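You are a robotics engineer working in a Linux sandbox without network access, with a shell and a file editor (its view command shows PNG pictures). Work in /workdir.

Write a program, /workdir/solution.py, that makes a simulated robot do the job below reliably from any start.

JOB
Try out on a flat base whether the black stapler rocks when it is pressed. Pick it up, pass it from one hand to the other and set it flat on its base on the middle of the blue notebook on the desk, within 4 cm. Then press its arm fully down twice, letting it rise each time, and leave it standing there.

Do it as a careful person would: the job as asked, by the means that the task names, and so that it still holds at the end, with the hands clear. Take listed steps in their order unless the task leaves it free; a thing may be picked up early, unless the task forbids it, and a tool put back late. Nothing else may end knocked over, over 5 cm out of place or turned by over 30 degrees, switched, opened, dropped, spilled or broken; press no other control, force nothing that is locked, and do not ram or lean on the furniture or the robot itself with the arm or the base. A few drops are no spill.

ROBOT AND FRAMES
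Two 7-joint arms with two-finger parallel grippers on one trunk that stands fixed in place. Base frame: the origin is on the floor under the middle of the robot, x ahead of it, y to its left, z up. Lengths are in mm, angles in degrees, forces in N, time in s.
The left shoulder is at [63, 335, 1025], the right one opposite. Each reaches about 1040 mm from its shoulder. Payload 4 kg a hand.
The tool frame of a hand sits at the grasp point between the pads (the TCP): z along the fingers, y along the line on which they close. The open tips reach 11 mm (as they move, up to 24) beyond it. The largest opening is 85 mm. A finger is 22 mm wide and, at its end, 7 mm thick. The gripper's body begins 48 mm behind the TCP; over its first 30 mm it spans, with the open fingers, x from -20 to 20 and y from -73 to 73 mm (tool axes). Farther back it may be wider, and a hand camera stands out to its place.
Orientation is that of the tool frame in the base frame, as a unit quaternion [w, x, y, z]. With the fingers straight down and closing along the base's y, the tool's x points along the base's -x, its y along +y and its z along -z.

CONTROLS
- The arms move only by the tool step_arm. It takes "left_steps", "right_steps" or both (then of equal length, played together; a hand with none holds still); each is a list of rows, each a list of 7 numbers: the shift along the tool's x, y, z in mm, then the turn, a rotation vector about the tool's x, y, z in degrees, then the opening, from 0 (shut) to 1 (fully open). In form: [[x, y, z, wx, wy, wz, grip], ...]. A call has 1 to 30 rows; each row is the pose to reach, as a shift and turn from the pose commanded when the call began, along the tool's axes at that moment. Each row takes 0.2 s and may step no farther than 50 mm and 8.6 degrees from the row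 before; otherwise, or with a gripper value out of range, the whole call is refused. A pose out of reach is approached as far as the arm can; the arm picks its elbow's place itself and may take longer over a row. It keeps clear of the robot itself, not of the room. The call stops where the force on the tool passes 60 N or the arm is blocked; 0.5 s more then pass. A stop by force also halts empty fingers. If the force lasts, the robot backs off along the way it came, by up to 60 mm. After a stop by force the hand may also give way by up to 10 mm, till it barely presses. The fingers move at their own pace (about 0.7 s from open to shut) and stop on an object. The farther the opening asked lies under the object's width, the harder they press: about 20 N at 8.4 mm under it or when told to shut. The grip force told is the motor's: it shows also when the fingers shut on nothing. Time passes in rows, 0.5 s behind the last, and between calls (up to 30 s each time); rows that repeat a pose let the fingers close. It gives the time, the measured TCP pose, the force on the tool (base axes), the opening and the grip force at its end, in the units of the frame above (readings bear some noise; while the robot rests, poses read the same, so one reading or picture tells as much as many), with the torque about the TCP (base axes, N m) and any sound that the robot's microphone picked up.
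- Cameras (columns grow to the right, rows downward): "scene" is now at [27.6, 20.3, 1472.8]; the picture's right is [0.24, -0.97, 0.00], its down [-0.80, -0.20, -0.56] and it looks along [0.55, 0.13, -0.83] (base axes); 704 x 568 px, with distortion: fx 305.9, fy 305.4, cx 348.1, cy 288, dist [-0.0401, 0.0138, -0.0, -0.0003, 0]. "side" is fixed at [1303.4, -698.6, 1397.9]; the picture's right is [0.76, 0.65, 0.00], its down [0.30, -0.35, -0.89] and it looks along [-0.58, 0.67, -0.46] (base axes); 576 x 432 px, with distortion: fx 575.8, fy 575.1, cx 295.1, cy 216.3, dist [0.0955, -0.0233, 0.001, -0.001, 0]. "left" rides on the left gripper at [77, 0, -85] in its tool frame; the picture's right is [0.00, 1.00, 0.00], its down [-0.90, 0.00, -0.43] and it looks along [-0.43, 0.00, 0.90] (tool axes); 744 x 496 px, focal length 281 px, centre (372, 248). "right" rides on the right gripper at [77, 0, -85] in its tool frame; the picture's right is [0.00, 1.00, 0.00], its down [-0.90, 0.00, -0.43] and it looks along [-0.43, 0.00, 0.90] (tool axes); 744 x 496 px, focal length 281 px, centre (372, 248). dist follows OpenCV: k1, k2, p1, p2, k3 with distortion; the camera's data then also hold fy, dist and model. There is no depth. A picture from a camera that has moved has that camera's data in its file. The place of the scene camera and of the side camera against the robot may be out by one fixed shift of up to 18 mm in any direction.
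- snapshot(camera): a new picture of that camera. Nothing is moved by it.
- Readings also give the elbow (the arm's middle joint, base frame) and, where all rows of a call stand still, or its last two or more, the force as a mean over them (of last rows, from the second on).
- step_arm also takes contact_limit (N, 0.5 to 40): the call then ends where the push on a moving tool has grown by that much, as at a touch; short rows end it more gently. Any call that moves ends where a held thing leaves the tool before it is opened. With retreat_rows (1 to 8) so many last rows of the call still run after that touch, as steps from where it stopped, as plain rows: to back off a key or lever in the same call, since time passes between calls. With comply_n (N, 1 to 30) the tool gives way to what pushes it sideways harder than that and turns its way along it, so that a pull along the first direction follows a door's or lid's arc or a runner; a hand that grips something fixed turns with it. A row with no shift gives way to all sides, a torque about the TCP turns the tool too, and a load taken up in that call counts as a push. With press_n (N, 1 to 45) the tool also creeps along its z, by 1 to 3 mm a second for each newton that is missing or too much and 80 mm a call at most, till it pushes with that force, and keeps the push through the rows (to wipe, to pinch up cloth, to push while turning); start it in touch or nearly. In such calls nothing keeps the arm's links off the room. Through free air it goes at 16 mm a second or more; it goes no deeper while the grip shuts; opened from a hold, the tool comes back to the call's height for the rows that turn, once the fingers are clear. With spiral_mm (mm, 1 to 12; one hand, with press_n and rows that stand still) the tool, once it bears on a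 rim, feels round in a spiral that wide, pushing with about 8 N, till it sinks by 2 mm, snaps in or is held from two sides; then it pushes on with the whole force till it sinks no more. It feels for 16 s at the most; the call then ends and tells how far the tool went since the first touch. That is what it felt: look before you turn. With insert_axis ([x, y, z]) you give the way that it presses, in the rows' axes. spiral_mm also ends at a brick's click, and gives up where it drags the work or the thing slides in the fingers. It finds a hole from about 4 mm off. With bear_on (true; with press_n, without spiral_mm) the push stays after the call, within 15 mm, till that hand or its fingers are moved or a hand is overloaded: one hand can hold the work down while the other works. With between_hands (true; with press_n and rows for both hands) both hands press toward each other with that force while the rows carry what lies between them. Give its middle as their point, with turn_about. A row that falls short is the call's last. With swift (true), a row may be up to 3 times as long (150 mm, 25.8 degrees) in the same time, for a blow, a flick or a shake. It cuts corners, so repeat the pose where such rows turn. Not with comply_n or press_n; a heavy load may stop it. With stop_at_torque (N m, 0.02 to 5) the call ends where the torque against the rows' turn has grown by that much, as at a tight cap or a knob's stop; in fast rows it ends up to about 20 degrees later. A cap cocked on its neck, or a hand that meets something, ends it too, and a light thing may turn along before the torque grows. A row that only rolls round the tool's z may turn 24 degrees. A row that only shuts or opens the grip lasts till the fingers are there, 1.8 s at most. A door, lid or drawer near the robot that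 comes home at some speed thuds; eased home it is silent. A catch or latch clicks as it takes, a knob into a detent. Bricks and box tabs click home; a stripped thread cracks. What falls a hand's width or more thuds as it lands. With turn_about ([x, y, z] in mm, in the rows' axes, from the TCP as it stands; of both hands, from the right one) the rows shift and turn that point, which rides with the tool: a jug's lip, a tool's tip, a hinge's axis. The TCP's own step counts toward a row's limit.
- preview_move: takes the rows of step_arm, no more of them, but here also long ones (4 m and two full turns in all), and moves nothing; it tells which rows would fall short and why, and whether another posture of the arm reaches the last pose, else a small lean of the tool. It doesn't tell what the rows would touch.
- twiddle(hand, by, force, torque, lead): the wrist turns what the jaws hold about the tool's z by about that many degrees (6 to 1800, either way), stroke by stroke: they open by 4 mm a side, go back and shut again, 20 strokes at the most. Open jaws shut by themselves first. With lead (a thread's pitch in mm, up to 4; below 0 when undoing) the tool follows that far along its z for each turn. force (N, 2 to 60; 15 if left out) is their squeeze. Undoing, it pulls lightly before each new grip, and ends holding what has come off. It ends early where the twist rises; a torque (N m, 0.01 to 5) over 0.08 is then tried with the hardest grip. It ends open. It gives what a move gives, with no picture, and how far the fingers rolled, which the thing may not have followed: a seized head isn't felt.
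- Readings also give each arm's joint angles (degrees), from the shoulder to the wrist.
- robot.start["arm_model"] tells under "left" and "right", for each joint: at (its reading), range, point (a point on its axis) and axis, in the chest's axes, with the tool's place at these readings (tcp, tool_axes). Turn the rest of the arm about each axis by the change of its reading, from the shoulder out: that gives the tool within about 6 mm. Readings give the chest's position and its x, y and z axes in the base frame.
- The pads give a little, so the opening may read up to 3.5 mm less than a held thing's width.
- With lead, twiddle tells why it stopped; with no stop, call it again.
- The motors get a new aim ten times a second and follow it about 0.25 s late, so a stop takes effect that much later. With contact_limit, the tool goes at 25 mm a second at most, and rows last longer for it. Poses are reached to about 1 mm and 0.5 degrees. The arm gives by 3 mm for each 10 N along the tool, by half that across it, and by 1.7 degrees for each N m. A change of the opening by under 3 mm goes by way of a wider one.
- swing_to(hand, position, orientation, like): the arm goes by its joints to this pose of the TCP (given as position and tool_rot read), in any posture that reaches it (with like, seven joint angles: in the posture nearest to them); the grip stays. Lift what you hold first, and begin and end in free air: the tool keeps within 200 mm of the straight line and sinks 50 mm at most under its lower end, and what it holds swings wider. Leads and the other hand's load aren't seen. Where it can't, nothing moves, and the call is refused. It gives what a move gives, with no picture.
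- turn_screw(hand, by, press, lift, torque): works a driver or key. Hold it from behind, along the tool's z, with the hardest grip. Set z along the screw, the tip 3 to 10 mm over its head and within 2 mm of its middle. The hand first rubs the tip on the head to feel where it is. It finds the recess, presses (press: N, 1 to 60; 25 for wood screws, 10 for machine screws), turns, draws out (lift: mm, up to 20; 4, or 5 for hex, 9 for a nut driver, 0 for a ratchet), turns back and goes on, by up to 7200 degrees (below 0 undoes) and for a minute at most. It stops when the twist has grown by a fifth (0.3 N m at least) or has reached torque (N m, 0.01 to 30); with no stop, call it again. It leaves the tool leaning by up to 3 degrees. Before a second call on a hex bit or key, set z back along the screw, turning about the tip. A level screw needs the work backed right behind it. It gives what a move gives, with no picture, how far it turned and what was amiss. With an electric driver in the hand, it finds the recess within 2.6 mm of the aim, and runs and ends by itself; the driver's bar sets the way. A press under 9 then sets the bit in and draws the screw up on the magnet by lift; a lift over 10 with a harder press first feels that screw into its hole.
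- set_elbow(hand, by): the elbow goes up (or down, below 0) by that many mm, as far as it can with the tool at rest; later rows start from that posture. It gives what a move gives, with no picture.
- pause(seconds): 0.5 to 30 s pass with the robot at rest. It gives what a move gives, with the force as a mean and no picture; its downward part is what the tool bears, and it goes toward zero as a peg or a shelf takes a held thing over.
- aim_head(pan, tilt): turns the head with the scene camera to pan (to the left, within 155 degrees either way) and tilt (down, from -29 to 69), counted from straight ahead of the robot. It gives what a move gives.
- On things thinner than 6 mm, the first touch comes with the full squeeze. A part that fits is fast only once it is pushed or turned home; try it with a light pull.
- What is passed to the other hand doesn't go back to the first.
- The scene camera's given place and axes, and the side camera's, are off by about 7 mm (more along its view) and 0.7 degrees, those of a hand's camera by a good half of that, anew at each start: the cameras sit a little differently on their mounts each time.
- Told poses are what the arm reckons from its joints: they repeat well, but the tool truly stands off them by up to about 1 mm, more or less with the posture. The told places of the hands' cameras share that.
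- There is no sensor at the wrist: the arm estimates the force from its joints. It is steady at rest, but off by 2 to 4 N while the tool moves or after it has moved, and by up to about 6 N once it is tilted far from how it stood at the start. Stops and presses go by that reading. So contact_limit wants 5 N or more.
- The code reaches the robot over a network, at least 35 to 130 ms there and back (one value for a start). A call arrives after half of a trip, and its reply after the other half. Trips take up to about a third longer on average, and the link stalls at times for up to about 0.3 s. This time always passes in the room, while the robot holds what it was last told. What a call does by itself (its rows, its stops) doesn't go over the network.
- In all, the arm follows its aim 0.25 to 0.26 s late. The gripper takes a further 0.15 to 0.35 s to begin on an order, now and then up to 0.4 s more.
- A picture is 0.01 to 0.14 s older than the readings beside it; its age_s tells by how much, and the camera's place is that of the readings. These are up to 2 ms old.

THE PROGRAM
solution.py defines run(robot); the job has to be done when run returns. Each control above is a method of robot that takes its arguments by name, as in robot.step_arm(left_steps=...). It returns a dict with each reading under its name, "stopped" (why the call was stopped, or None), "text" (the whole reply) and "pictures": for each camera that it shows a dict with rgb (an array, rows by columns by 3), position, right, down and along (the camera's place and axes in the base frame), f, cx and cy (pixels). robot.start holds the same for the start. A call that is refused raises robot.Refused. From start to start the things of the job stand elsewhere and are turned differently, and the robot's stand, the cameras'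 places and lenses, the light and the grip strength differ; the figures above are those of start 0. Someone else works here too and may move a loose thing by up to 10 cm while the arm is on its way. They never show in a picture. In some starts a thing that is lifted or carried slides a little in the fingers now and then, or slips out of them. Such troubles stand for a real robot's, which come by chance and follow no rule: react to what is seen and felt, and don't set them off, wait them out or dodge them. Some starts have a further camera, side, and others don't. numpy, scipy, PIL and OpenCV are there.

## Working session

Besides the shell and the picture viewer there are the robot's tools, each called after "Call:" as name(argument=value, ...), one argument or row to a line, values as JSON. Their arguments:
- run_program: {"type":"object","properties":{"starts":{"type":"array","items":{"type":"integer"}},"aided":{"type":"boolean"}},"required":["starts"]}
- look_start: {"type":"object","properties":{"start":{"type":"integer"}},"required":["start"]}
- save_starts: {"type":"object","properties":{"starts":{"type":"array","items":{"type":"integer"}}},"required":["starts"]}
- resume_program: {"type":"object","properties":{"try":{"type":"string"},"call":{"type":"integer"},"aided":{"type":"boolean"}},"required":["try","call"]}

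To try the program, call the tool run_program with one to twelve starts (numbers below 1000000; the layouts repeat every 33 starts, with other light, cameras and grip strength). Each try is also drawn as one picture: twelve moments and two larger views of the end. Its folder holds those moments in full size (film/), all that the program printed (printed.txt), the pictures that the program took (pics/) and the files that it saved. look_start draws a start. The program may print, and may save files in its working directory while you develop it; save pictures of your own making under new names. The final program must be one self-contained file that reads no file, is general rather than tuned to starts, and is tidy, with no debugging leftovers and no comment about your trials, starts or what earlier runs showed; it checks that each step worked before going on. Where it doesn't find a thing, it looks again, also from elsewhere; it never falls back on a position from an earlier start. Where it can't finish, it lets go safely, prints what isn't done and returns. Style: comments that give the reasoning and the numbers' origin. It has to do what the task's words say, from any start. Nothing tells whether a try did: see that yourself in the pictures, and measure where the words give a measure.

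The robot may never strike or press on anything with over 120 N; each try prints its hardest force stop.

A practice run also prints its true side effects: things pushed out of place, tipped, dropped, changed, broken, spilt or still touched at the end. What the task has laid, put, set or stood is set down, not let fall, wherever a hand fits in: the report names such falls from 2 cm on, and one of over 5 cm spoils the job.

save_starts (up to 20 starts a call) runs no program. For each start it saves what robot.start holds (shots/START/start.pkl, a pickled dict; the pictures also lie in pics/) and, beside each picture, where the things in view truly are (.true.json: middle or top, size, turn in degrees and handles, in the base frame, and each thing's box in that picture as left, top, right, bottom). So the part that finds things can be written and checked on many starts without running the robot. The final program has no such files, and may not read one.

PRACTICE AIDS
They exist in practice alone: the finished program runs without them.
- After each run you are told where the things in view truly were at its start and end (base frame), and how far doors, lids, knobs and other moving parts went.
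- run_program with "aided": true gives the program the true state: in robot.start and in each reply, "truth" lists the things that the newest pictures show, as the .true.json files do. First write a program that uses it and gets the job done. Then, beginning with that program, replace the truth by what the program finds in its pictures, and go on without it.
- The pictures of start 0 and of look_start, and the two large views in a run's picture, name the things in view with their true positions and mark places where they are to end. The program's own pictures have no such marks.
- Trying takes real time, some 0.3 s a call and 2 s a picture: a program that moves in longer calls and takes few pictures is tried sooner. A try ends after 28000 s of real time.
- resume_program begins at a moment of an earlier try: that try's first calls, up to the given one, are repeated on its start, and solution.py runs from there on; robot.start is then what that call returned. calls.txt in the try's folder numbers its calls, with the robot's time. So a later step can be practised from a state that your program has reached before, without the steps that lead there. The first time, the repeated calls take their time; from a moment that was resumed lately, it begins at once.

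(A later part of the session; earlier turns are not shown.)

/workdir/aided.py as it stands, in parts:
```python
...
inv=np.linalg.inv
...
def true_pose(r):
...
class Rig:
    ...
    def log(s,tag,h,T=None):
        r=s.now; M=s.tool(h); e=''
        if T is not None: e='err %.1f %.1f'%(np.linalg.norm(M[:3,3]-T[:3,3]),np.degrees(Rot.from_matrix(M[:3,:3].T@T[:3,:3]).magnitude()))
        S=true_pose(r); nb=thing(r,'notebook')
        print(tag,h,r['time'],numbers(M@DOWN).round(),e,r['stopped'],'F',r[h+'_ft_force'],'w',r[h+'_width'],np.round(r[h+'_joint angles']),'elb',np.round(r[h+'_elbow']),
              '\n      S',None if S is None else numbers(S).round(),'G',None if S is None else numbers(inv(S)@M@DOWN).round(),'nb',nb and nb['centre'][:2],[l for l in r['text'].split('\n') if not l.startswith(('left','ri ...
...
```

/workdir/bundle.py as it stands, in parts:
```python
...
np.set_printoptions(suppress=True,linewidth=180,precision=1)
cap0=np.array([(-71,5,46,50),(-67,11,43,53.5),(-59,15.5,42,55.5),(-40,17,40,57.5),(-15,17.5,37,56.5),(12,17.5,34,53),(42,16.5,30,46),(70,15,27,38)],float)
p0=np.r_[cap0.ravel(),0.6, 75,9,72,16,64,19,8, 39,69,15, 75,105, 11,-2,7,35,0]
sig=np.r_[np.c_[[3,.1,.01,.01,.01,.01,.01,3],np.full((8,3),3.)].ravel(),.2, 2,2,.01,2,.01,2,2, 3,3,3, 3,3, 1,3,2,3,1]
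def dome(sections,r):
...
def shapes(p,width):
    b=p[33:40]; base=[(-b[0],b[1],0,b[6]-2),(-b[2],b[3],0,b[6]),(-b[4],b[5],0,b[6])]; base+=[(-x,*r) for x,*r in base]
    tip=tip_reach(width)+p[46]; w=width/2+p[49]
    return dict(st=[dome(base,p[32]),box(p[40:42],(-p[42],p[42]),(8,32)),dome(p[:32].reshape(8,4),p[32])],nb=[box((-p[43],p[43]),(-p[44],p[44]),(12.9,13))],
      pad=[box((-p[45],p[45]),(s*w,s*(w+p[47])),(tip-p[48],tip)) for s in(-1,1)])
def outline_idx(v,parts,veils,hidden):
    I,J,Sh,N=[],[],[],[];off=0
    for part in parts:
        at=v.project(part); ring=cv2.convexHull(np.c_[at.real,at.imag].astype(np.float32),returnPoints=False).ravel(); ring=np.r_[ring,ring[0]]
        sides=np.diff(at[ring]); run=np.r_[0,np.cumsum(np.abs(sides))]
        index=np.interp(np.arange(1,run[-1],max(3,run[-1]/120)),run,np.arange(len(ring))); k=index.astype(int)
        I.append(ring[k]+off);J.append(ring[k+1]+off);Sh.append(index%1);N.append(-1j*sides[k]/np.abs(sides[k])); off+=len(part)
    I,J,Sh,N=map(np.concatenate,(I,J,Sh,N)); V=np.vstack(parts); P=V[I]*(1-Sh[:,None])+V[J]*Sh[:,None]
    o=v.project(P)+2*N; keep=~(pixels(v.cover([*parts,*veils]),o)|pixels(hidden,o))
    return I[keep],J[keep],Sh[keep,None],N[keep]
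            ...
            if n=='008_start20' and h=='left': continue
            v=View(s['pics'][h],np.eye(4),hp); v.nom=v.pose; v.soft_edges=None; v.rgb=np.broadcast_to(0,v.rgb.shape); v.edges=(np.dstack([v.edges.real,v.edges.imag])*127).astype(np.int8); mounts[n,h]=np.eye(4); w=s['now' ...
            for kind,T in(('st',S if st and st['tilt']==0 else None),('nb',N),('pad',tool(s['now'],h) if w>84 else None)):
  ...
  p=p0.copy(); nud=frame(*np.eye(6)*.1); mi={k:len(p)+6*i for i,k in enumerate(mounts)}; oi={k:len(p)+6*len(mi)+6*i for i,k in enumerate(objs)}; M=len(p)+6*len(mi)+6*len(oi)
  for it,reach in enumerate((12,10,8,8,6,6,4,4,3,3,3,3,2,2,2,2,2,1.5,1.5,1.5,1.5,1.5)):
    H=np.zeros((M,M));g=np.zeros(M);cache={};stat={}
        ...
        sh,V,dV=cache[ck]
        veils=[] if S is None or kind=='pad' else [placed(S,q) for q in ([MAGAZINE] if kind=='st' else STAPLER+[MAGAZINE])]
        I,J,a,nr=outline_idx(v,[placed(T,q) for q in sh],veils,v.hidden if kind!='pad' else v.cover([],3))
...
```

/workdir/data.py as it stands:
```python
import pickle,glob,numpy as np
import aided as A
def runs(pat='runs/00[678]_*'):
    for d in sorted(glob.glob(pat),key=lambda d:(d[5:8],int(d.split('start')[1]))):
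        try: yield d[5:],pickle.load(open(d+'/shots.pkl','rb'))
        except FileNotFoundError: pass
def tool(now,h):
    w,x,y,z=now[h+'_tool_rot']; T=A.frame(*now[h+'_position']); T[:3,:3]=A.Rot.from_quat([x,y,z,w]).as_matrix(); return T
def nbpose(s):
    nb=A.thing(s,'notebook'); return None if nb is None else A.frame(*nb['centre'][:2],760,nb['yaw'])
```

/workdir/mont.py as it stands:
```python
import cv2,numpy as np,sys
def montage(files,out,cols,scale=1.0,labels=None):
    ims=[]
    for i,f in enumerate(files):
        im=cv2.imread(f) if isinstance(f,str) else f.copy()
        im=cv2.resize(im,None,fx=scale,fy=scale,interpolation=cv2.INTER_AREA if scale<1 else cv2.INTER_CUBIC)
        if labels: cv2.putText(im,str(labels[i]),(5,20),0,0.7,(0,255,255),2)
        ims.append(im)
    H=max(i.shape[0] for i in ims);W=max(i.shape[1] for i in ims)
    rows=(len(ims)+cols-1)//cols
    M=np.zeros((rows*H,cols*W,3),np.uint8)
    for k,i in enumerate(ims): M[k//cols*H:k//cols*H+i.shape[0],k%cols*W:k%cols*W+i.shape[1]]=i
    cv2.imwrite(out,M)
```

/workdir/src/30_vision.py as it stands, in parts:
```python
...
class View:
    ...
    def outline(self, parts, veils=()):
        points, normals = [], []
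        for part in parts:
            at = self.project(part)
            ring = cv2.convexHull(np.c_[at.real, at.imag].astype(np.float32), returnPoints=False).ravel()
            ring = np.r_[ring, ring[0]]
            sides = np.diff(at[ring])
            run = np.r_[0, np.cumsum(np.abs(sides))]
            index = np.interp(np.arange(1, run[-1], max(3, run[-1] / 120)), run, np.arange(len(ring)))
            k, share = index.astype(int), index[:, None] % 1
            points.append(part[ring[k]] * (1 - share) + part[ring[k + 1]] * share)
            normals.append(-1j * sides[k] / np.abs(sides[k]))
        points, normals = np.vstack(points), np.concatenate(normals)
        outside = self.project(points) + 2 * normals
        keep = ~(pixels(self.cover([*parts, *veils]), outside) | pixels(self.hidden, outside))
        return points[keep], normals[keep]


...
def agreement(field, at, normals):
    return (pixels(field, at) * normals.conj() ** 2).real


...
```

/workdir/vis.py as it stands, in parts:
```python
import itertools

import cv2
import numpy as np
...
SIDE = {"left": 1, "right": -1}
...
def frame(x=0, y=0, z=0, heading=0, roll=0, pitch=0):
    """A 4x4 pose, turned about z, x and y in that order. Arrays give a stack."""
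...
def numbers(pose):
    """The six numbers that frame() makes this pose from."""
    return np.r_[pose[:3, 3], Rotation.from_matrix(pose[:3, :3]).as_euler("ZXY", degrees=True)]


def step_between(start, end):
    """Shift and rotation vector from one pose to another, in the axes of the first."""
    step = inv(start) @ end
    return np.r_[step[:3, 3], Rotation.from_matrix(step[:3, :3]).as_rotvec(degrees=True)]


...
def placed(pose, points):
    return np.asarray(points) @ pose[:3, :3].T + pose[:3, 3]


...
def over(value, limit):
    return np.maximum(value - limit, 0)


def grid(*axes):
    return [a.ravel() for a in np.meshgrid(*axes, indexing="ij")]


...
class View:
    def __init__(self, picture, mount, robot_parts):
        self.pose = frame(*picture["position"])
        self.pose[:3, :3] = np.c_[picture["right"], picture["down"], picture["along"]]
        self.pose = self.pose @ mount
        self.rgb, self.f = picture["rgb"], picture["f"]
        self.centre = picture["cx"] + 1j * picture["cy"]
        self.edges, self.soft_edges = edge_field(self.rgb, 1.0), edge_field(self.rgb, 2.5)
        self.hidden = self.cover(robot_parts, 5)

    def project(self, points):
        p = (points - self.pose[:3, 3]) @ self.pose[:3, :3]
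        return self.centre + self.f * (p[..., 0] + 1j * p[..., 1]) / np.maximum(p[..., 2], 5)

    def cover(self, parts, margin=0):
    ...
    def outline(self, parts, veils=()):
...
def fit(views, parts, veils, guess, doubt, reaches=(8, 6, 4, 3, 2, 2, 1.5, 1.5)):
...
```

View /workdir/viz/m.png

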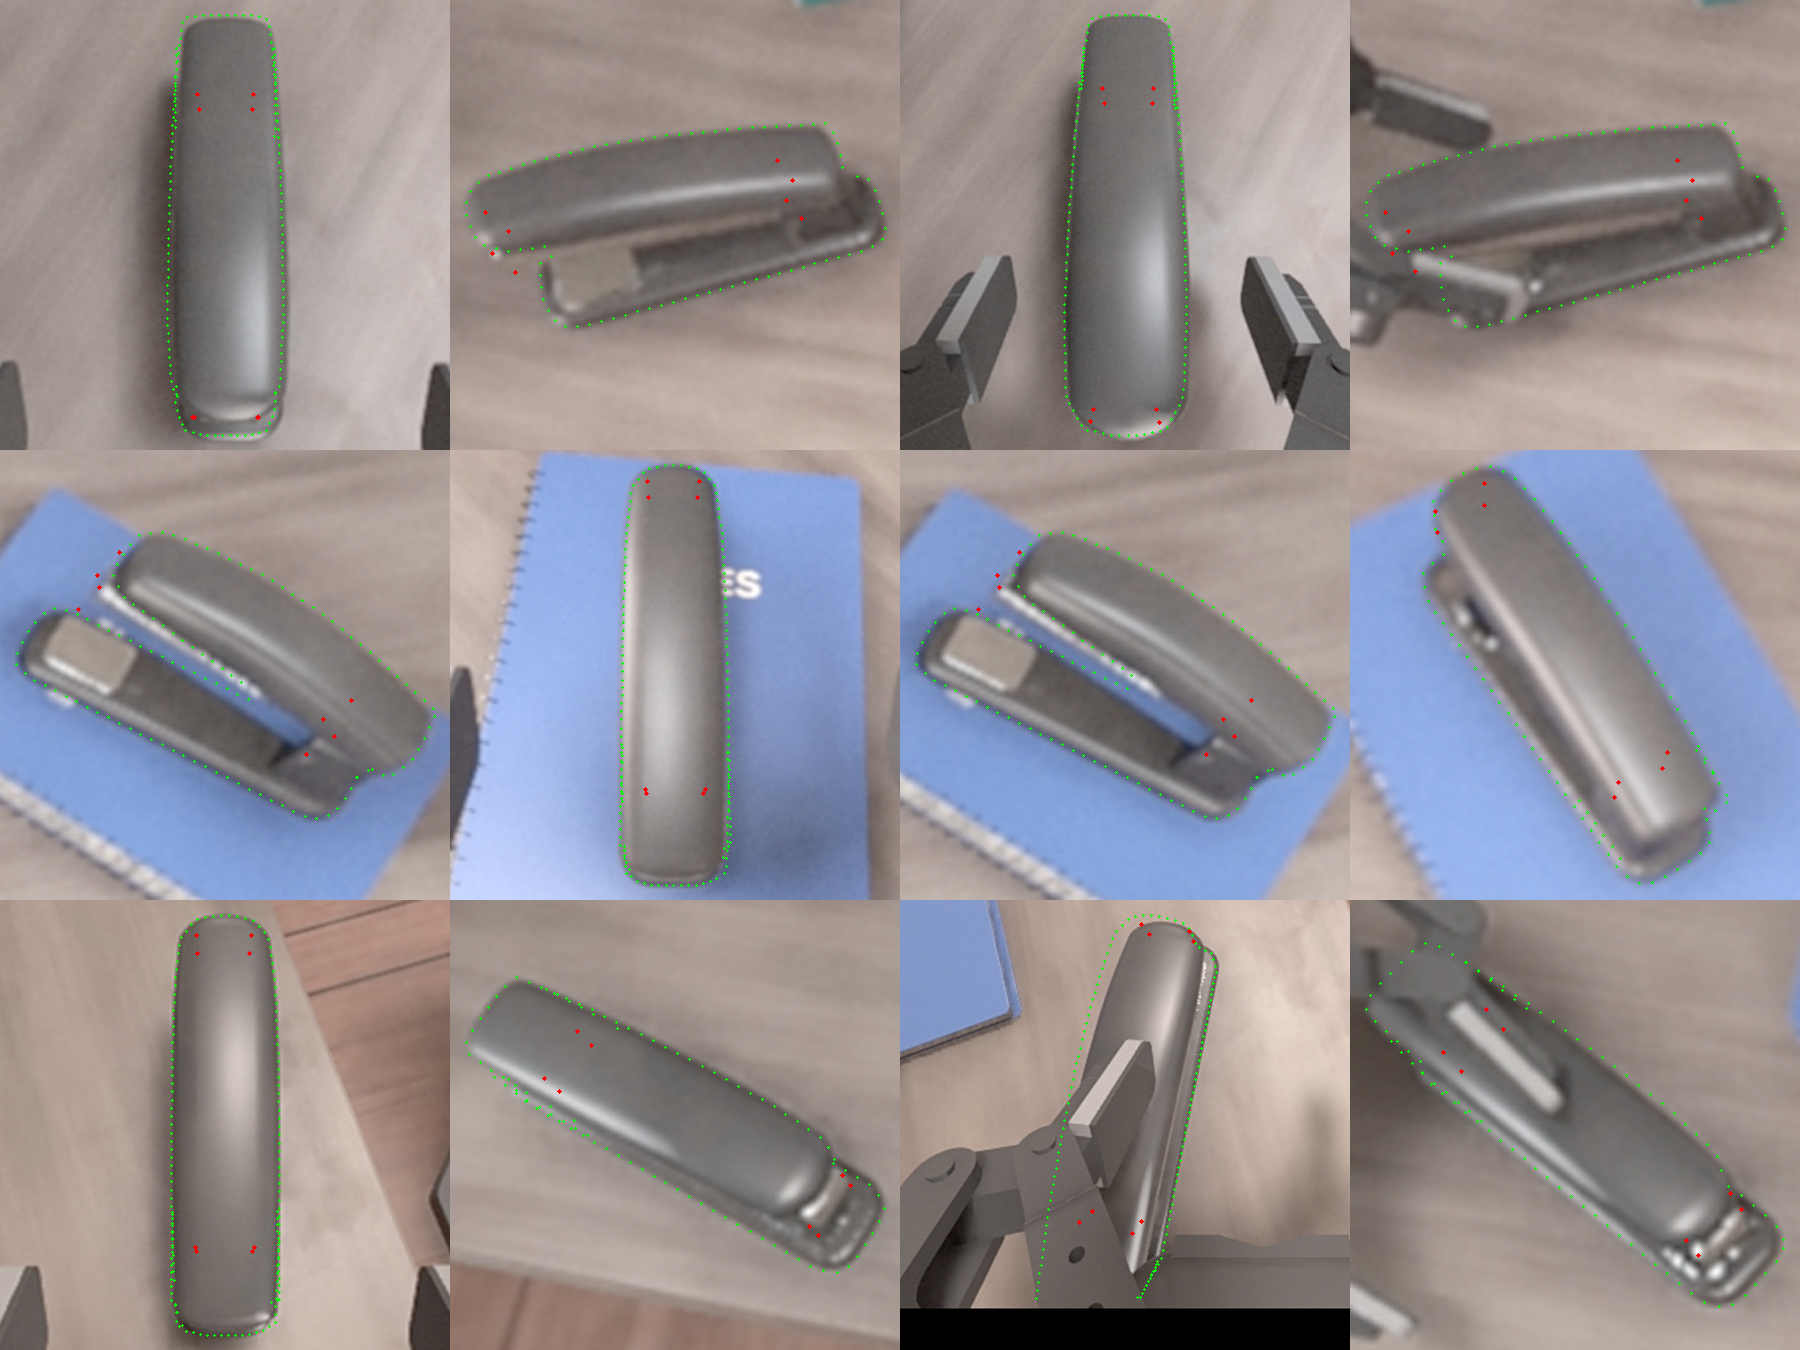

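```bash
cd /workdir && cat > src/20_shapes.py <<'E'


# --------------------------------------------------------------------- shapes
# A shape is a list of convex parts, each given by its corners. Sizes are in mm,
# measured on the things themselves; those of the hand follow its description.

def box(xs, ys, zs):
    return np.array(list(itertools.product(xs, ys, zs)), float)


def bar(sections):
    """A flat-bottomed bar with rounded shoulders, from (x, half width, bottom, top)."""
    angle = np.radians(np.arange(0, 181, 15))
    c, s = (np.sign(v) * np.abs(v) ** 0.45 for v in (np.cos(angle), np.sin(angle)))
    return np.vstack([np.c_[x + 0 * c, half * c, low + (top - low) * s]
                      for x, half, low, top in sections])


DESK = 760           # height of the desk top
NOTEBOOK_TOP = 13    # thickness of the notebook
NOTEBOOK = [box((-75, 75), (-105, 105), (NOTEBOOK_TOP - 0.1, NOTEBOOK_TOP))]

# The stapler's origin lies under the middle of its base, and x points to its hinge.
CAP = [(-68, 6, 47, 53), (-66.5, 11.3, 47, 53.5), (-59, 16, 46.5, 55.3), (-40, 17.5, 45, 56),
       (-15, 18, 42, 55.8), (12, 18, 37.5, 52.6), (42, 17.7, 33, 46.2), (70.7, 16, 29.5, 39.3)]
BASE = [(-74, 8, 0, 6), (-72, 15, 0, 8), (-64, 18.3, 0, 8), (64, 18.3, 0, 8), (72, 15, 0, 8), (74, 8, 0, 6)]
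STAPLER = [bar(BASE), box((32, 63), (-17, 17), (8, 32)), bar(CAP)]
# The magazine is chrome: it hides what lies behind it, but has no steady outline.
MAGAZINE = [np.vstack([box([-67], (-10, 10), (34, 46)), box([45], (-10, 10), (20, 32))])]


def tip_reach(width):
    """How far the fingertips stand beyond the TCP: they swing forward as they close."""
    return np.interp(width, (0, 34, 60, 85), (24, 22.5, 18.5, 11))


def pads(width):
    tip = tip_reach(width) - 1.2
    return [box((-9.7, 9.7), (s * (width / 2 - 0.5), s * (width / 2 + 7.7)), (tip - 34, tip)) for s in (-1, 1)]


def hand_parts(width):
    tip, half = tip_reach(width), width / 2
    parts = [box((-20, 20), (-42, 42), (-95, -48)),      # palm
             box((-39, 39), (-39, 39), (-350, -92)),     # body and wrist
             box((38, 102), (-15, 15), (-120, -78)),     # camera on its bracket
             box((36, 88), (-43, 43), (-158, -133)),     # housing behind the camera
             box((-56, -33), (-15, 15), (-115, -76))]    # box opposite the camera
    for s in (-1, 1):
        parts.append(box((-11, 11), (s * half, s * (half + 14)), (tip - 40, tip)))
        parts.append(np.vstack([box((-17, 17), (s * half, s * (half + 30)), [tip - 38]),
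                                box((-20, 20), (s * 5, s * 70), (-85, -62))]))
    return parts
E
cat src/[123]0_*.py > vis.py; sed -i 's/\[MAGAZINE\]/MAGAZINE/g' bundle.py
cat > cal2.py <<'E'
from data import *
from vis import *
import time
np.set_printoptions(suppress=True,linewidth=160,precision=1)
p,mounts=pickle.load(open('bundle.pkl','rb'))
def strips(w,x=9.7,t=7.7,a=-24.2,b=9.8,g=-.5): return [box((x-.1,x),(s*(w/2+g),s*(w/2+t)),(a,b)) for s in(-1,1)]
E={}
for n,sh in runs():
    for h in SIDE:
        if (n,h) not in mounts: continue
        vs=[]
        for s in sh[:2]:
            v=View(s['pics'][h],np.eye(4),[]); v.pose=inv(tool(s['now'],h))@v.pose; vs.append(v)
        C=vs[0].pose; true=(C@inv(mounts[n,h])@inv(C))[:3,3]
        for name,P in(('pads',pads(85.2)),('strips',strips(85.2))):
          for nv in(2,):
            best=max((fit(vs[-nv:],P,[],frame(x,y,z),[6,6,6,.1,.1,.1]) for x,y,z in itertools.product((-4,4),repeat=3)),key=lambda t:t[0])
            E.setdefault((name,nv),[]).append(np.r_[best[1][:3,3]-true,best[0]])
        E.setdefault('none',[]).append(np.r_[-true,0])
for k,e in E.items():
    e=np.array(e); m=np.median(e,0); print(k,m,e.std(0),np.sort(norm((e-m)[:,:3],axis=1))[-8:],np.sort(e[:,3])[:3].round(2).tolist())
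E
time python cal2.py
```

```text
('pads', 2) [-0.  -0.1  0.1  0.6] [1.2 0.9 1.2 0.1] [1.7 2.6 2.9 5.5 5.5 5.8 5.9 6.4] [0.37, 0.37, 0.4]
('strips', 2) [ 2.3 -0.6 -2.9  0.5] [2.4 1.9 2.4 0. ] [7.2 7.2 7.4 7.8 8.  8.1 8.1 9.1] [0.4, 0.41, 0.41]
none [-0.5  0.3  0.5  0. ] [2.7 2.4 3.6 0. ] [ 6.3  6.4  7.1  7.9  8.1  8.5 10.2 10.9] [0.0, 0.0, 0.0]
real	0m9.945s
user	0m9.875s
sys	0m0.208s
```

```bash
cd /workdir && sed -i 's/self.cover(\[\*parts, \*veils\])/self.cover(veils)/' src/30_vision.py && cat src/[123]0_*.py > vis.py && python - <<'E'
s=open('cal2.py').read()
s=s.replace("('strips',strips(85.2)))","('both',pads(85.2)+strips(85.2)),('faces',strips(85.2)+[box((-9.7,9.7),(s*42.1,s*42.2),(-24.2,9.8)) for s in(-1,1)]))").replace("itertools.product((-4,4),repeat=3)","itertools.product((-5,0,5),repeat=3)").replace("for nv in(2,)","for nv in(1,2,)")
open('cal2.py','w').write(s)
E
time python cal2.py
```

```text
('pads', 1) [-0.2 -0.   0.1  0.6] [0.7 0.7 0.9 0. ] [1.2 1.2 1.5 1.6 1.8 2.6 3.  6.9] [0.43, 0.5, 0.5]
('pads', 2) [-0.  -0.1  0.1  0.6] [1.1 0.8 1.1 0. ] [1.4 1.6 1.7 2.6 2.9 6.4 6.5 6.7] [0.38, 0.4, 0.41]
('both', 1) [-0.1  0.  -0.   0.5] [0.9 0.8 1.1 0. ] [1.3 1.6 1.9 2.8 3.  3.1 6.  7.6] [0.44, 0.44, 0.45]
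('both', 2) [ 0.2 -0.  -0.2  0.5] [0.9 0.7 1.  0. ] [1.5 1.6 1.6 1.7 2.8 3.1 5.8 6.9] [0.39, 0.4, 0.4]
('faces', 1) [ 2.7 -0.3 -3.2  0.5] [1.1 0.7 1.2 0. ] [2.4 2.5 2.5 2.6 2.6 2.7 4.  4.9] [0.42, 0.44, 0.45]
('faces', 2) [ 2.6 -0.5 -2.9  0.5] [0.9 0.7 1.  0. ] [1.9 2.1 2.2 2.3 2.6 2.7 3.5 5. ] [0.44, 0.46, 0.46]
none [-0.5  0.3  0.5  0. ] [2.7 2.4 3.6 0. ] [ 6.3  6.4  7.1  7.9  8.1  8.5 10.2 10.9] [0.0, 0.0, 0.0]
real	1m5.340s
user	1m5.310s
sys	0m0.204s
```

```bash
cd /workdir && cat > cal3.py <<'E'
from data import *
from vis import *
from mont import *
np.set_printoptions(suppress=True,linewidth=160,precision=1)
p,mounts=pickle.load(open('bundle.pkl','rb'))
ims=[]
for n,sh in runs():
    for h in SIDE:
        if (n,h) not in mounts: continue
        s=sh[1]; v=View(s['pics'][h],np.eye(4),[]); v.pose=inv(tool(s['now'],h))@v.pose
        C=v.pose; true=(C@inv(mounts[n,h])@inv(C))[:3,3]; P=pads(85.2)
        best=max((fit([v],P,[],frame(x,y,z),[6,6,6,.1,.1,.1]) for x,y,z in itertools.product((-5,0,5),(0,),(-5,0,5))),key=lambda t:t[0])
        e=best[1][:3,3]-true
        im=cv2.resize((255*(v.rgb[...,::-1]/255)**.6).astype(np.uint8),None,fx=3,fy=3,interpolation=cv2.INTER_CUBIC)
        for T,c in((best[1],(0,255,0)),(frame(*true),(0,0,255))):
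            for u in v.project(v.outline([placed(T,p) for p in P])[0]): cv2.circle(im,(int(u.real*3+1.5),int(u.imag*3+1.5)),1,c,-1)
        ims.append((norm(e),n+h+str(e),np.hstack([im[810:1320,510:840],im[810:1320,1390:1720]])))
ims.sort(key=lambda t:-t[0]); print([round(i[0],1) for i in ims])
montage([i[2] for i in ims[:6]],'viz/m.png',3,0.9,[i[1] for i in ims[:6]])
E
python cal3.py | sed 's/np.float64//g'
```

```text
[(9.3), (7.6), (7.0), (5.9), (3.8), (3.1), (1.7), (1.7), (1.6), (1.4), (1.3), (1.3), (1.1), (1.1), (1.1), (1.0), (1.0), (1.0), (0.9), (0.9), (0.8), (0.7), (0.7), (0.7), (0.7), (0.6), (0.6), (0.6), (0.6), (0.6), (0.5), (0.5), (0.5), (0.5), (0.5), (0.4), (0.4), (0.4), (0.4), (0.4), (0.3), (0.3), (0.3), (0.3), (0.3), (0.3), (0.2), (0.2), (0.2), (0.2), (0.1), (0.1), (0.1)]
```

View /workdir/viz/m.png

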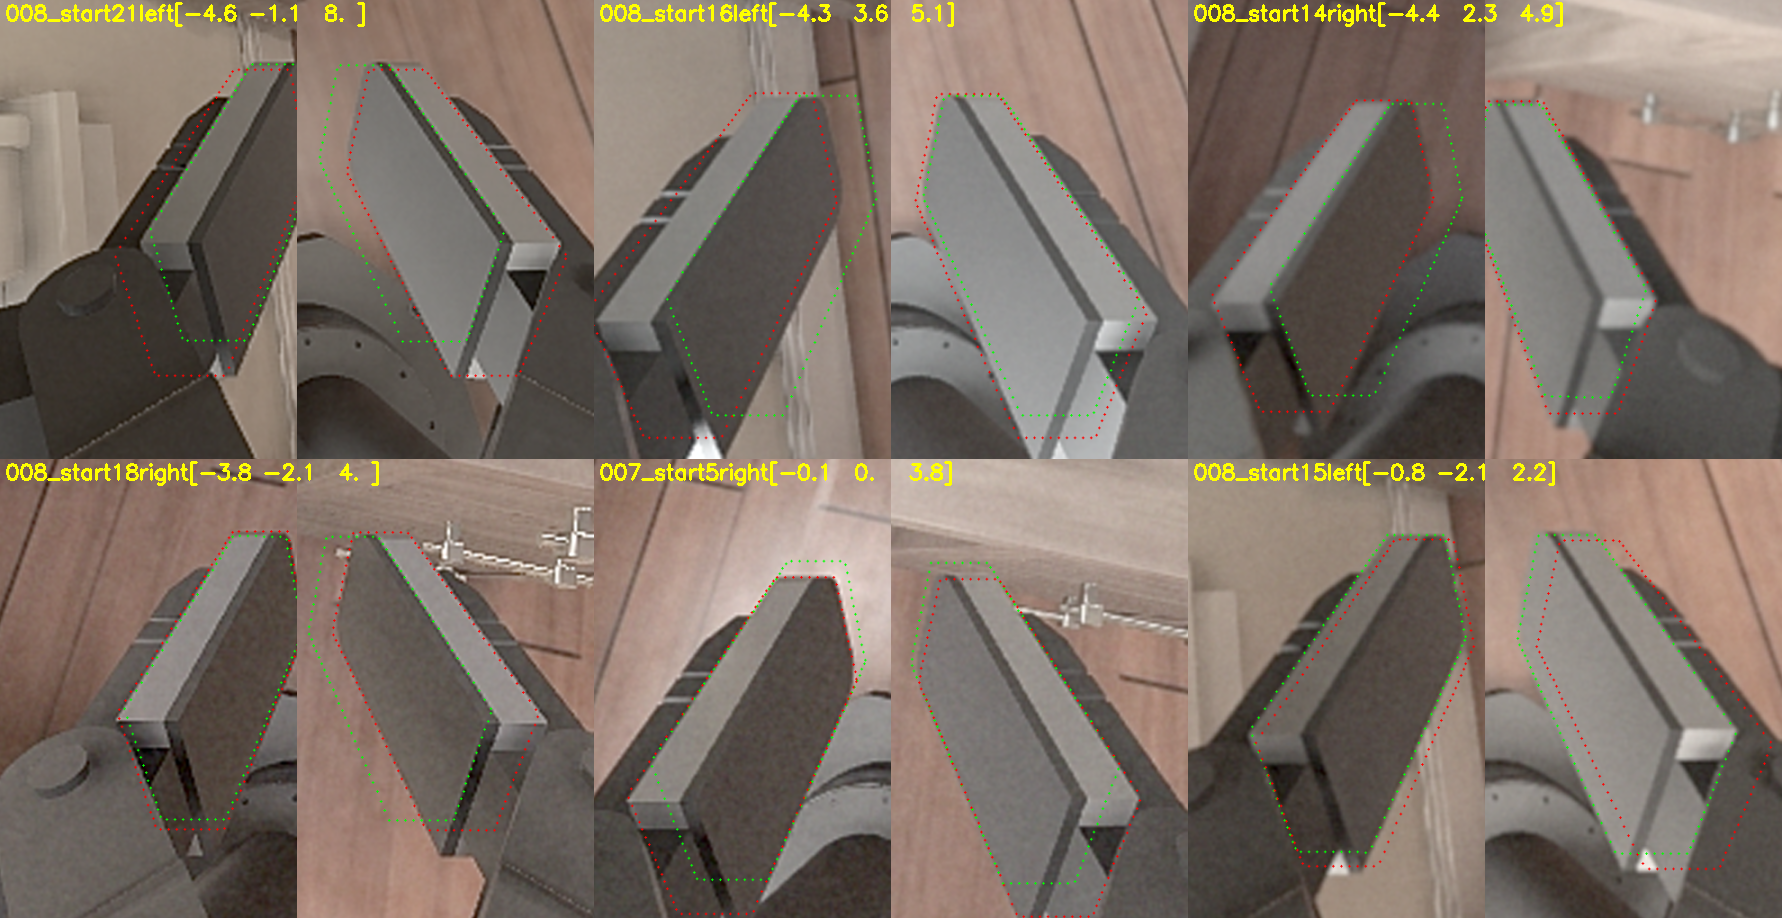

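```bash
cd /workdir && cat >> src/30_vision.py <<'E'


def search(views, parts, veils, guesses, shifts, keep):
    found = []
    for guess in guesses:
        total, count = 0, 20
        for view in views:
            points, normals = view.outline(*([placed(guess, p) for p in group] for group in (parts, veils)))
            total = total + agreement(view.soft_edges, view.project(points + shifts[:, None]), normals).sum(1)
            count += len(points)
        found.append((total.max() / count, frame(*shifts[total.argmax()]) @ guess))
    return [pose for _, pose in sorted(found, key=lambda f: -f[0])[:keep]]
E
cat src/[123]0_*.py > vis.py
cat > cal4.py <<'E'
from data import *
from vis import *
import sys
np.set_printoptions(suppress=True,linewidth=160,precision=1)
p,mounts=pickle.load(open('bundle.pkl','rb'))
def faces(q): 
    X,X2,y0,y1,y2,z0,z1=q
    return [b for s in(-1,1) for b in (box([X],(s*y1,s*y2),(z0,z1)),box((X2,X),[s*y0],(z0,z1)))]
q=np.array([9.7,-9.7,42.1,43.5,50.3,-24.2,9.8])
V=[]
for n,sh in runs():
    for h in SIDE:
        if (n,h) not in mounts: continue
        s=sh[1]; v=View(s['pics'][h],np.eye(4),[]); v.pose=inv(tool(s['now'],h))@v.pose
        C=v.pose; V.append((v,C@inv(mounts[n,h])@inv(C),n,h))
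def total(q):
    t=0
    for v,T,*_ in V:
        P,N=v.outline([placed(T,f) for f in faces(q)]); t+=agreement(v.edges,v.project(P),N).mean()
    return t/len(V)
for it in range(3):
    for k in range(7):
        c=[q+np.eye(7)[k]*d for d in np.arange(-3,3.1,.5)/(1+it)]; q=max(c,key=total)
    print(q,total(q))
P=faces(q);E=[];new={}
for v,T,n,h in V:
    G=search([v],P,[],frame(*grid(*[(-8,0,8)]*3)),box(*[np.arange(-3.5,4)]*3),4)
    sc,B=max((fit([v],P,[],g,[4,4,4,.05,.05,.05],(3,2,1.5,1.5)) for g in G),key=lambda t:t[0])
    E.append(np.r_[B[:3,3]-T[:3,3],sc]); new[n,h]=inv(v.pose)@inv(B)@v.pose
e=np.array(E); m=np.median(e,0); print(m,e.std(0),np.sort(norm((e-m)[:,:3],axis=1))[-8:],[V[k][2:] for k in np.argsort(norm((e-m)[:,:3],axis=1))[-4:]],np.sort(e[:,3])[:3].round(2).tolist())
pickle.dump(new,open('padmounts.pkl','wb'))
E
time python cal4.py
```

```text
[  9.7  -9.7  42.1  45.   50.3 -26.7   9.3] 0.38032522765942484
[  9.4  -9.7  42.1  45.   50.3 -26.7   9.6] 0.39203239166279136
[  9.4  -9.7  42.1  45.   50.5 -26.7   9.7] 0.395949689475383
[-0.1  0.   0.1  0.6] [0.4 0.5 0.7 0. ] [1.2 1.3 1.3 1.4 1.6 2.2 3.2 3.3] [('006_start0', 'left'), ('008_start22', 'left'), ('008_start21', 'left'), ('008_start15', 'left')] [0.49, 0.5, 0.52]
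real	0m11.222s
user	0m11.128s
sys	0m0.284s
```

```bash
cd /workdir && python - <<'E'
s=open('bundle.py').read()
s=s.replace("75,105, 11,-2,7,35,0]","75,105, 9.4,-9.7,42.1,45,50.5,-26.7,9.7]").replace("3,3, 1,3,2,3,1]","3,3, 2,2,2,2,2,2,2]")
s=s.replace("pad=[box((-p[45],p[45]),(s*w,s*(w+p[47])),(tip-p[48],tip)) for s in(-1,1)])","pad=[b for s in(-1,1) for b in (box([p[45]],s*p[48:50],p[50:52]),box(p[45:47],[s*p[47]],p[50:52]))])")
s=s.replace("mounts[n,h]=np.eye(4)","mounts[n,h]=PM[n,h]").replace("  obs=[];","  PM=pickle.load(open('padmounts.pkl','rb'));obs=[];")
s=s.replace("v.cover([*parts,*veils])","v.cover(veils)").replace("(MAGAZINE if kind=='st' else STAPLER+MAGAZINE)","STAPLER+MAGAZINE")
s=s.replace("(12,10,8,8,6,6,4,4,3,3,3,3,2,2,2,2,2,1.5,1.5,1.5,1.5,1.5)","(3,3,2,2,2,2,2,2,1.5,1.5,1.5,1.5,1.5,1,1,1,1,1)")
s=s.replace("cap0=np.array([(-71,5,46,50),(-67,11,43,53.5),(-59,15.5,42,55.5),(-40,17,40,57.5),(-15,17.5,37,56.5),(12,17.5,34,53),(42,16.5,30,46),(70,15,27,38)],float)","cap0=np.array(CAP,float)").replace("cap0.ravel(),0.6, 75,9,72,16,64,19,8, 39,69,15","cap0.ravel(),0.45, 74,8,72,15,64,18.3,8, 32,63,17")
open('bundle.py','w').write(s)
E
grep -n "veils=" bundle.py; python bundle.py | tail -11; python - <<'E'
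import pickle,numpy as np
from vis import *
np.set_printoptions(suppress=True,precision=2)
a=pickle.load(open('padmounts.pkl','rb'));b=pickle.load(open('bundle.pkl','rb'))[1]
e=np.array([step_between(a[k],b[k]) for k in a]); print(e.mean(0),e.std(0),abs(e).max(0))
E
```

```text
51:        veils=[] if S is None or kind=='pad' else [placed(S,q) for q in STAPLER+MAGAZINE]
16 {'st': [0.67, 0.32], 'nb': [0.74, 0.4], 'pad': [0.56, 0.55]}
17 {'st': [0.66, 0.31], 'nb': [0.74, 0.4], 'pad': [0.57, 0.53]}
[[-67.4   6.5  49.1  53.9]
 [-66.4  12.   49.4  53.2]
 [-59.   16.   48.9  54.8]
 [-40.   17.5  47.8  55.9]
 [-15.   17.9  45.2  56. ]
 [ 12.   17.9  40.6  52.7]
 [ 42.   17.6  35.8  46.2]
 [ 70.4  16.3  28.6  39.6]] 0.59 [ 73.9   7.9  72.   14.8  64.   18.5   8.1  26.3  62.   17.8  75.  105.2  10.7 -13.3  43.7  43.9  49.3 -24.9  13.5]
[0.21, 0.67, 1.09, -0.01, 0.13, 0.08] [2.31, 2.26, 3.96, 0.25, 0.21, 0.32] [ 4.8  4.7 11.   0.5  0.6  0.9]
[-0.19  0.17  0.44 -0.01  0.13  0.08] [0.55 0.55 0.77 0.25 0.2  0.31] [1.31 1.25 3.59 0.51 0.55 0.89]
```

```bash
cd /workdir && python - <<'E'
s=open('src/20_shapes.py').read()
a=s.index("def pads(width)"); b=s.index("def hand_parts")
s=s[:a]+s[b:]
s=s.replace("\n\n\ndef tip_reach","""

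# What a hand's camera sees of its fully open pads: the inner faces and the light sides.
PADS = [face for s in (-1, 1) for face in (box((-9.7, 9.7), [s * 42.1], (-26.7, 9.7)),
                                           box([9.4], (s * 45, s * 50.5), (-26.7, 9.7)))]


def tip_reach""")
a=s.index("CAP = ["); b=s.index("BASE = ")
s=s[:a]+"""CAP = [(-67.5, 6.5, 48.5, 53.5), (-66.4, 12, 48.5, 53.5), (-59, 16, 48, 55), (-40, 17.5, 47, 56),
       (-15, 18, 44.5, 56), (12, 18, 40, 52.7), (42, 17.6, 35, 46.2), (70.4, 16.3, 28.6, 39.6)]
"""+s[b:]
s=s.replace("** 0.45","** 0.57").replace("box((32, 63), (-17, 17)","box((30, 62), (-17.5, 17.5)").replace("18.3","18.5")
open('src/20_shapes.py','w').write(s)
E
cat > src/30_vision.py <<'E'


# --------------------------------------------------------------------- vision
# Things are found by laying their outline on the edges of the hand cameras' pictures.
# Places and directions in a picture are complex numbers: column + 1j * row.

def edge_field(log_rgb, blur):
    """Squared gradients, so that an edge's sign drops out, scaled to about 1 on an edge."""
    r, g, b = cv2.split(cv2.GaussianBlur(log_rgb, (0, 0), blur))
    field = 0
    for channel in (g, 1.5 * (r - b)):   # brightness, and the hue that parts wood from blue
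        down, right = np.gradient(channel)
        field = field + (right + 1j * down) ** 2
    size = 2 * round(2 * blur) + 1
    grain = 0.03 / blur                  # 3 % a pixel is wood grain or sensor noise
    return field / (cv2.dilate(np.abs(field), np.ones((size, size))) + grain ** 2)


def pixels(image, at):
    return image[np.clip(at.imag + 0.5, 0, image.shape[0] - 1).astype(int),
                 np.clip(at.real + 0.5, 0, image.shape[1] - 1).astype(int)]


def agreement(field, at, normals):
    """1 where an edge runs across the normal, -1 where along it, 0 where there is none."""
    return (pixels(field, at) * normals.conj() ** 2).real


class View:
    """One picture with its camera. What the robot's own parts cover is left out."""

    def __init__(self, picture, mount, robot_parts):
        told = frame(*picture["position"])
        told[:3, :3] = np.c_[picture["right"], picture["down"], picture["along"]]
        self.pose = told @ mount
        self.f, self.centre = picture["f"], picture["cx"] + 1j * picture["cy"]
        # In logarithms, differences don't depend on the light or the colour cast.
        self.log_rgb = np.log(picture["rgb"].astype(np.float32) + 12)
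        self.edges, self.soft_edges = edge_field(self.log_rgb, 1), edge_field(self.log_rgb, 2.5)
        self.hidden = cv2.dilate(self.cover(robot_parts), np.ones((9, 9)), borderValue=1) > 0

    def project(self, points):
        p = (points - self.pose[:3, 3]) @ self.pose[:3, :3]
        return self.centre + self.f * (p[..., 0] + 1j * p[..., 1]) / np.maximum(p[..., 2], 5)

    def cover(self, parts):
        mask = np.zeros(self.edges.shape, np.uint8)
        for part in parts:
            if placed(inv(self.pose), part)[:, 2].mean() > 25:   # else it is behind the lens
                at = self.project(part).round()
                cv2.fillConvexPoly(mask, cv2.convexHull(np.c_[at.real, at.imag].astype(np.int32)), 1)
        return mask

    def outline(self, shape, pose):
        """Visible points on the shape's outline, and its outward normals in the picture."""
        points, normals = [], []
        for part in (placed(pose, p) for p in shape.parts):
            at = self.project(part)
            ring = cv2.convexHull(np.c_[at.real, at.imag].astype(np.float32), returnPoints=False)
            ring = np.append(ring, ring[0])
            sides = np.diff(at[ring])
            length = np.r_[0, np.cumsum(np.abs(sides))]
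            marks = np.arange(1, length[-1], max(3, length[-1] / 120))
            index = np.interp(marks, length, np.arange(len(ring)))
            k, share = index.astype(int), index[:, None] % 1
            points.append(part[ring[k]] * (1 - share) + part[ring[k + 1]] * share)
            normals.append(-1j * sides[k] / np.abs(sides[k]))
        points, normals = np.vstack(points), np.concatenate(normals)
        outside = self.project(points) + 2 * normals
        own = self.cover([placed(pose, p) for p in shape.opaque])
        keep = (pixels(own, outside) == 0) & ~pixels(self.hidden, outside)
        return points[keep], normals[keep]


def search(views, shape, guesses, shifts, keep):
    """Slide each guess over the shifts, and keep those that lie best on the soft edges."""
    found = []
    for guess in guesses:
        total, count = 0, 20   # the 20 keeps an almost hidden outline from scoring
        for view in views:
            points, normals = view.outline(shape, guess)
            at = view.project(points + shifts[:, None])
            total = total + agreement(view.soft_edges, at, normals).sum(1)
            count += len(points)
        found.append((total.max() / count, frame(*shifts[total.argmax()]) @ guess))
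    return [pose for _, pose in sorted(found, key=lambda f: -f[0])[:keep]]


def fit(views, shape, guess, doubt):
    """Pull the outline onto ever nearer edges by least squares; gives (score, pose).

    doubt tells how far each of the guess's six numbers may be off. The score is about
    the share of the visible outline that lies on an edge.
    """
    pose, nudges = guess, frame(*np.eye(6))
    for reach in (5, 4, 3, 2, 2, 1.5, 1.5, 1.5):   # pixels
        slopes, shifts, scores = [np.eye(6) / doubt], [numbers(inv(pose) @ guess) / doubt], []
        offsets = np.arange(-np.ceil(2.5 * reach), np.ceil(2.5 * reach) + 1)
        for view in views:
            points, normals = view.outline(shape, pose)
            at, across = view.project(points)[:, None], normals[:, None]
            match = over(agreement(view.edges, at + across * offsets, across), 0)
            belief = match ** 2 * np.exp(-0.5 * (offsets / reach) ** 2)
            belief *= np.abs(offsets - offsets[belief.argmax(1), None]) <= 1
            scores.append(np.sqrt(belief.max(1)))
            weight = scores[-1] / (1.5 * reach)
            nudged = np.stack([view.project(placed(n, points)) for n in pose @ nudges @ inv(pose)], 1)
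            slopes.append(((nudged - at) / across).real * weight[:, None])
            shifts.append(belief @ offsets / (belief.sum(1) + 1e-9) * weight)
        pose = pose @ frame(*np.linalg.lstsq(np.vstack(slopes), np.concatenate(shifts), rcond=None)[0])
    scores = np.concatenate(scores)
    return scores.sum() / (len(scores) + 20), pose


def best_fit(views, shape, guesses, shifts, doubt, keep=4):
    fits = [fit(views, shape, pose, doubt) for pose in search(views, shape, guesses, shifts, keep)]
    return max(fits, key=lambda f: f[0])


def square(reach, step):
    """Level shifts of up to reach to each side."""
    span = np.arange(-reach, reach + 1, step)
    return box(span, span, [0])


def camera_mount(picture, tool):
    """How a hand's camera sits off its told place, from where it sees the open pads."""
    view = View(picture, np.eye(4), [])
    guesses = tool @ frame(*grid(*[(-8, 0, 8)] * 3))
    shifts = box(*[np.arange(-3.5, 4)] * 3) @ tool[:3, :3].T
    _, seen = best_fit([view], PADS, guesses, shifts, (4, 4, 4, 0.05, 0.05, 0.05))
    return inv(view.pose) @ tool @ inv(seen) @ view.pose


def spots(views, colour, height, size, count):
    """Places on the desk where a patch of that size stands out most in that colour."""
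    step = 5
    x, y = np.mgrid[300:1250:step, -750:750:step]   # all that the arms reach
    points = np.dstack([x, y, 0 * x + DESK + height])
    total, seen_by = 0, 0.5
    for view in views:
        at = view.project(points)
        shown = 1.0 - pixels(view.hidden, at)
        layers = np.dstack([pixels(view.log_rgb, at) @ colour * shown, shown])
        patch, around = (cv2.GaussianBlur(layers, (0, 0), s / step) for s in (size, 2 * size))
        total = total + patch[..., 0] - patch[..., 1] * around[..., 0] / (around[..., 1] + 1e-6)
        seen_by = seen_by + patch[..., 1]
    total = total / seen_by
    peaks = total == cv2.dilate(total, np.ones((15, 15)))
    return points[peaks][np.argsort(-total[peaks])[:count], :2]
E
python - <<'E'
s=open('src/20_shapes.py').read()
s=s.replace("def box(xs","Shape = namedtuple(\"Shape\", \"parts opaque\")   # parts with an outline, and those that hide it\n\n\ndef box(xs",1)
s=s.replace("NOTEBOOK = [box((-75, 75), (-105, 105), (NOTEBOOK_TOP - 0.1, NOTEBOOK_TOP))]","NOTEBOOK = Shape([box((-75, 75), (-105, 105), [NOTEBOOK_TOP])], [])")
s=s.replace("STAPLER = [bar(BASE)","BODY = [bar(BASE)").replace("(20, 32))])]\n","(20, 32))])]\nSTAPLER = Shape(BODY, BODY + MAGAZINE)\n")
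s=s.replace("""PADS = [face for s in (-1, 1) for face in (box((-9.7, 9.7), [s * 42.1], (-26.7, 9.7)),
                                           box([9.4], (s * 45, s * 50.5), (-26.7, 9.7)))]""","""PADS = Shape([box((-9.7, 9.7), [s * 42.1], (-26.7, 9.7)) for s in (-1, 1)]
             + [box([9.4], (s * 45, s * 50.5), (-26.7, 9.7)) for s in (-1, 1)], [])""")
open('src/20_shapes.py','w').write(s)
s=open('src/10_geometry.py').read().replace("import itertools\n","import itertools\nfrom collections import namedtuple\n")
open('src/10_geometry.py','w').write(s)
E
cat src/[123]0_*.py > vis.py
cat > ev.py <<'E'
from data import *
from vis import *
import time,os
np.set_printoptions(suppress=True,linewidth=160,precision=1)
def getmounts():
    if os.path.exists('pm2.pkl'): return pickle.load(open('pm2.pkl','rb'))
    M={(n,h):camera_mount(sh[1]['pics'][h],tool(sh[1]['now'],h)) for n,sh in runs() for h in SIDE}
    pickle.dump(M,open('pm2.pkl','wb')); return M
M=getmounts()
def views(n,s):
    hp=[placed(tool(s['now'],h),q) for h in SIDE for q in hand_parts(s['now'][h+'_width'])]
    return [View(s['pics'][h],M[n,h],hp) for h in SIDE]
if __name__=='__main__':
  b=pickle.load(open('bundle.pkl','rb'))[1]
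  e=np.array([step_between(M[k],b[k]) for k in b]); print(e.mean(0),e.std(0),abs(e).max(0))
  for n,sh in runs():
    out=[]
    for s in sh:
        if s['tag'] not in('survey','end'): continue
        S=A.true_pose(s);N=nbpose(s);V=views(n,s)
        a=spots(V,(-1,0,0),28,22,12); d=norm(a-S[:2,3],axis=1); b=norm(spots(V,(-1,0,1),13,50,3)-N[:2,3],axis=1)
        out.append((s['tag'],int(d.argmin()),int(d.min()),int(b.argmin()),int(b.min())))
    print(n,out)
E
time python ev.py
```

```text
[-0.2  0.1  0.5 -0.   0.1  0.1] [0.5 0.5 0.8 0.2 0.2 0.3] [1.3 1.3 3.6 0.5 0.5 0.9]
006_start0 [('survey', 2, 13, 0, 11), ('end', 9, 77, 0, 53)]
006_start30 [('survey', 5, 29, 0, 10), ('end', 5, 68, 0, 60)]
006_start32 [('survey', 3, 21, 0, 28), ('end', 3, 30, 0, 61)]
007_start1 [('survey', 2, 46, 0, 8), ('end', 5, 64, 0, 38)]
007_start2 [('survey', 4, 64, 0, 20), ('end', 6, 49, 0, 66)]
007_start3 [('survey', 1, 34, 0, 10), ('end', 6, 62, 0, 39)]
007_start4 [('survey', 0, 4, 0, 7), ('survey', 4, 7, 0, 7), ('end', 8, 18, 0, 52)]
007_start5 [('survey', 4, 34, 0, 16), ('end', 8, 65, 0, 51)]
007_start6 [('survey', 6, 21, 0, 3), ('survey', 6, 24, 0, 3), ('survey', 8, 21, 0, 3), ('survey', 9, 20, 0, 3)]
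007_start7 [('survey', 0, 37, 0, 1), ('end', 11, 55, 0, 56)]
007_start8 [('survey', 3, 30, 0, 23), ('end', 8, 51, 0, 59)]
007_start9 [('survey', 7, 24, 0, 9), ('end', 1, 48, 0, 60)]
007_start10 [('survey', 1, 6, 0, 6), ('end', 5, 52, 0, 60)]
007_start11 [('survey', 0, 9, 0, 17), ('end', 8, 57, 0, 53)]
007_start12 [('survey', 4, 48, 0, 6), ('survey', 3, 55, 0, 1), ('end', 5, 68, 0, 57)]
008_start13 [('survey', 2, 10, 0, 17), ('end', 6, 39, 0, 56)]
008_start14 [('survey', 0, 23, 0, 5), ('end', 11, 60, 2, 56)]
008_start15 [('survey', 4, 8, 0, 5), ('end', 4, 42, 0, 55)]
008_start16 [('survey', 11, 44, 0, 6), ('survey', 1, 65, 0, 6), ('end', 6, 60, 0, 60)]
008_start17 [('survey', 1, 10, 0, 8), ('end', 4, 61, 0, 49)]
008_start18 [('survey', 8, 50, 0, 15), ('end', 0, 32, 0, 64)]
008_start19 [('survey', 1, 49, 0, 14), ('end', 7, 70, 0, 51)]
008_start20 [('survey', 0, 61, 0, 15), ('end', 10, 77, 0, 58)]
008_start21 [('survey', 0, 30, 0, 22), ('end', 0, 41, 0, 58)]
008_start22 [('survey', 0, 44, 0, 5), ('end', 4, 51, 0, 52)]
008_start23 [('survey', 2, 18, 0, 19), ('end', 3, 39, 0, 56)]
008_start24 [('survey', 0, 36, 0, 4), ('end', 9, 62, 0, 59)]
real	0m13.045s
user	0m12.793s
sys	0m0.428s
```

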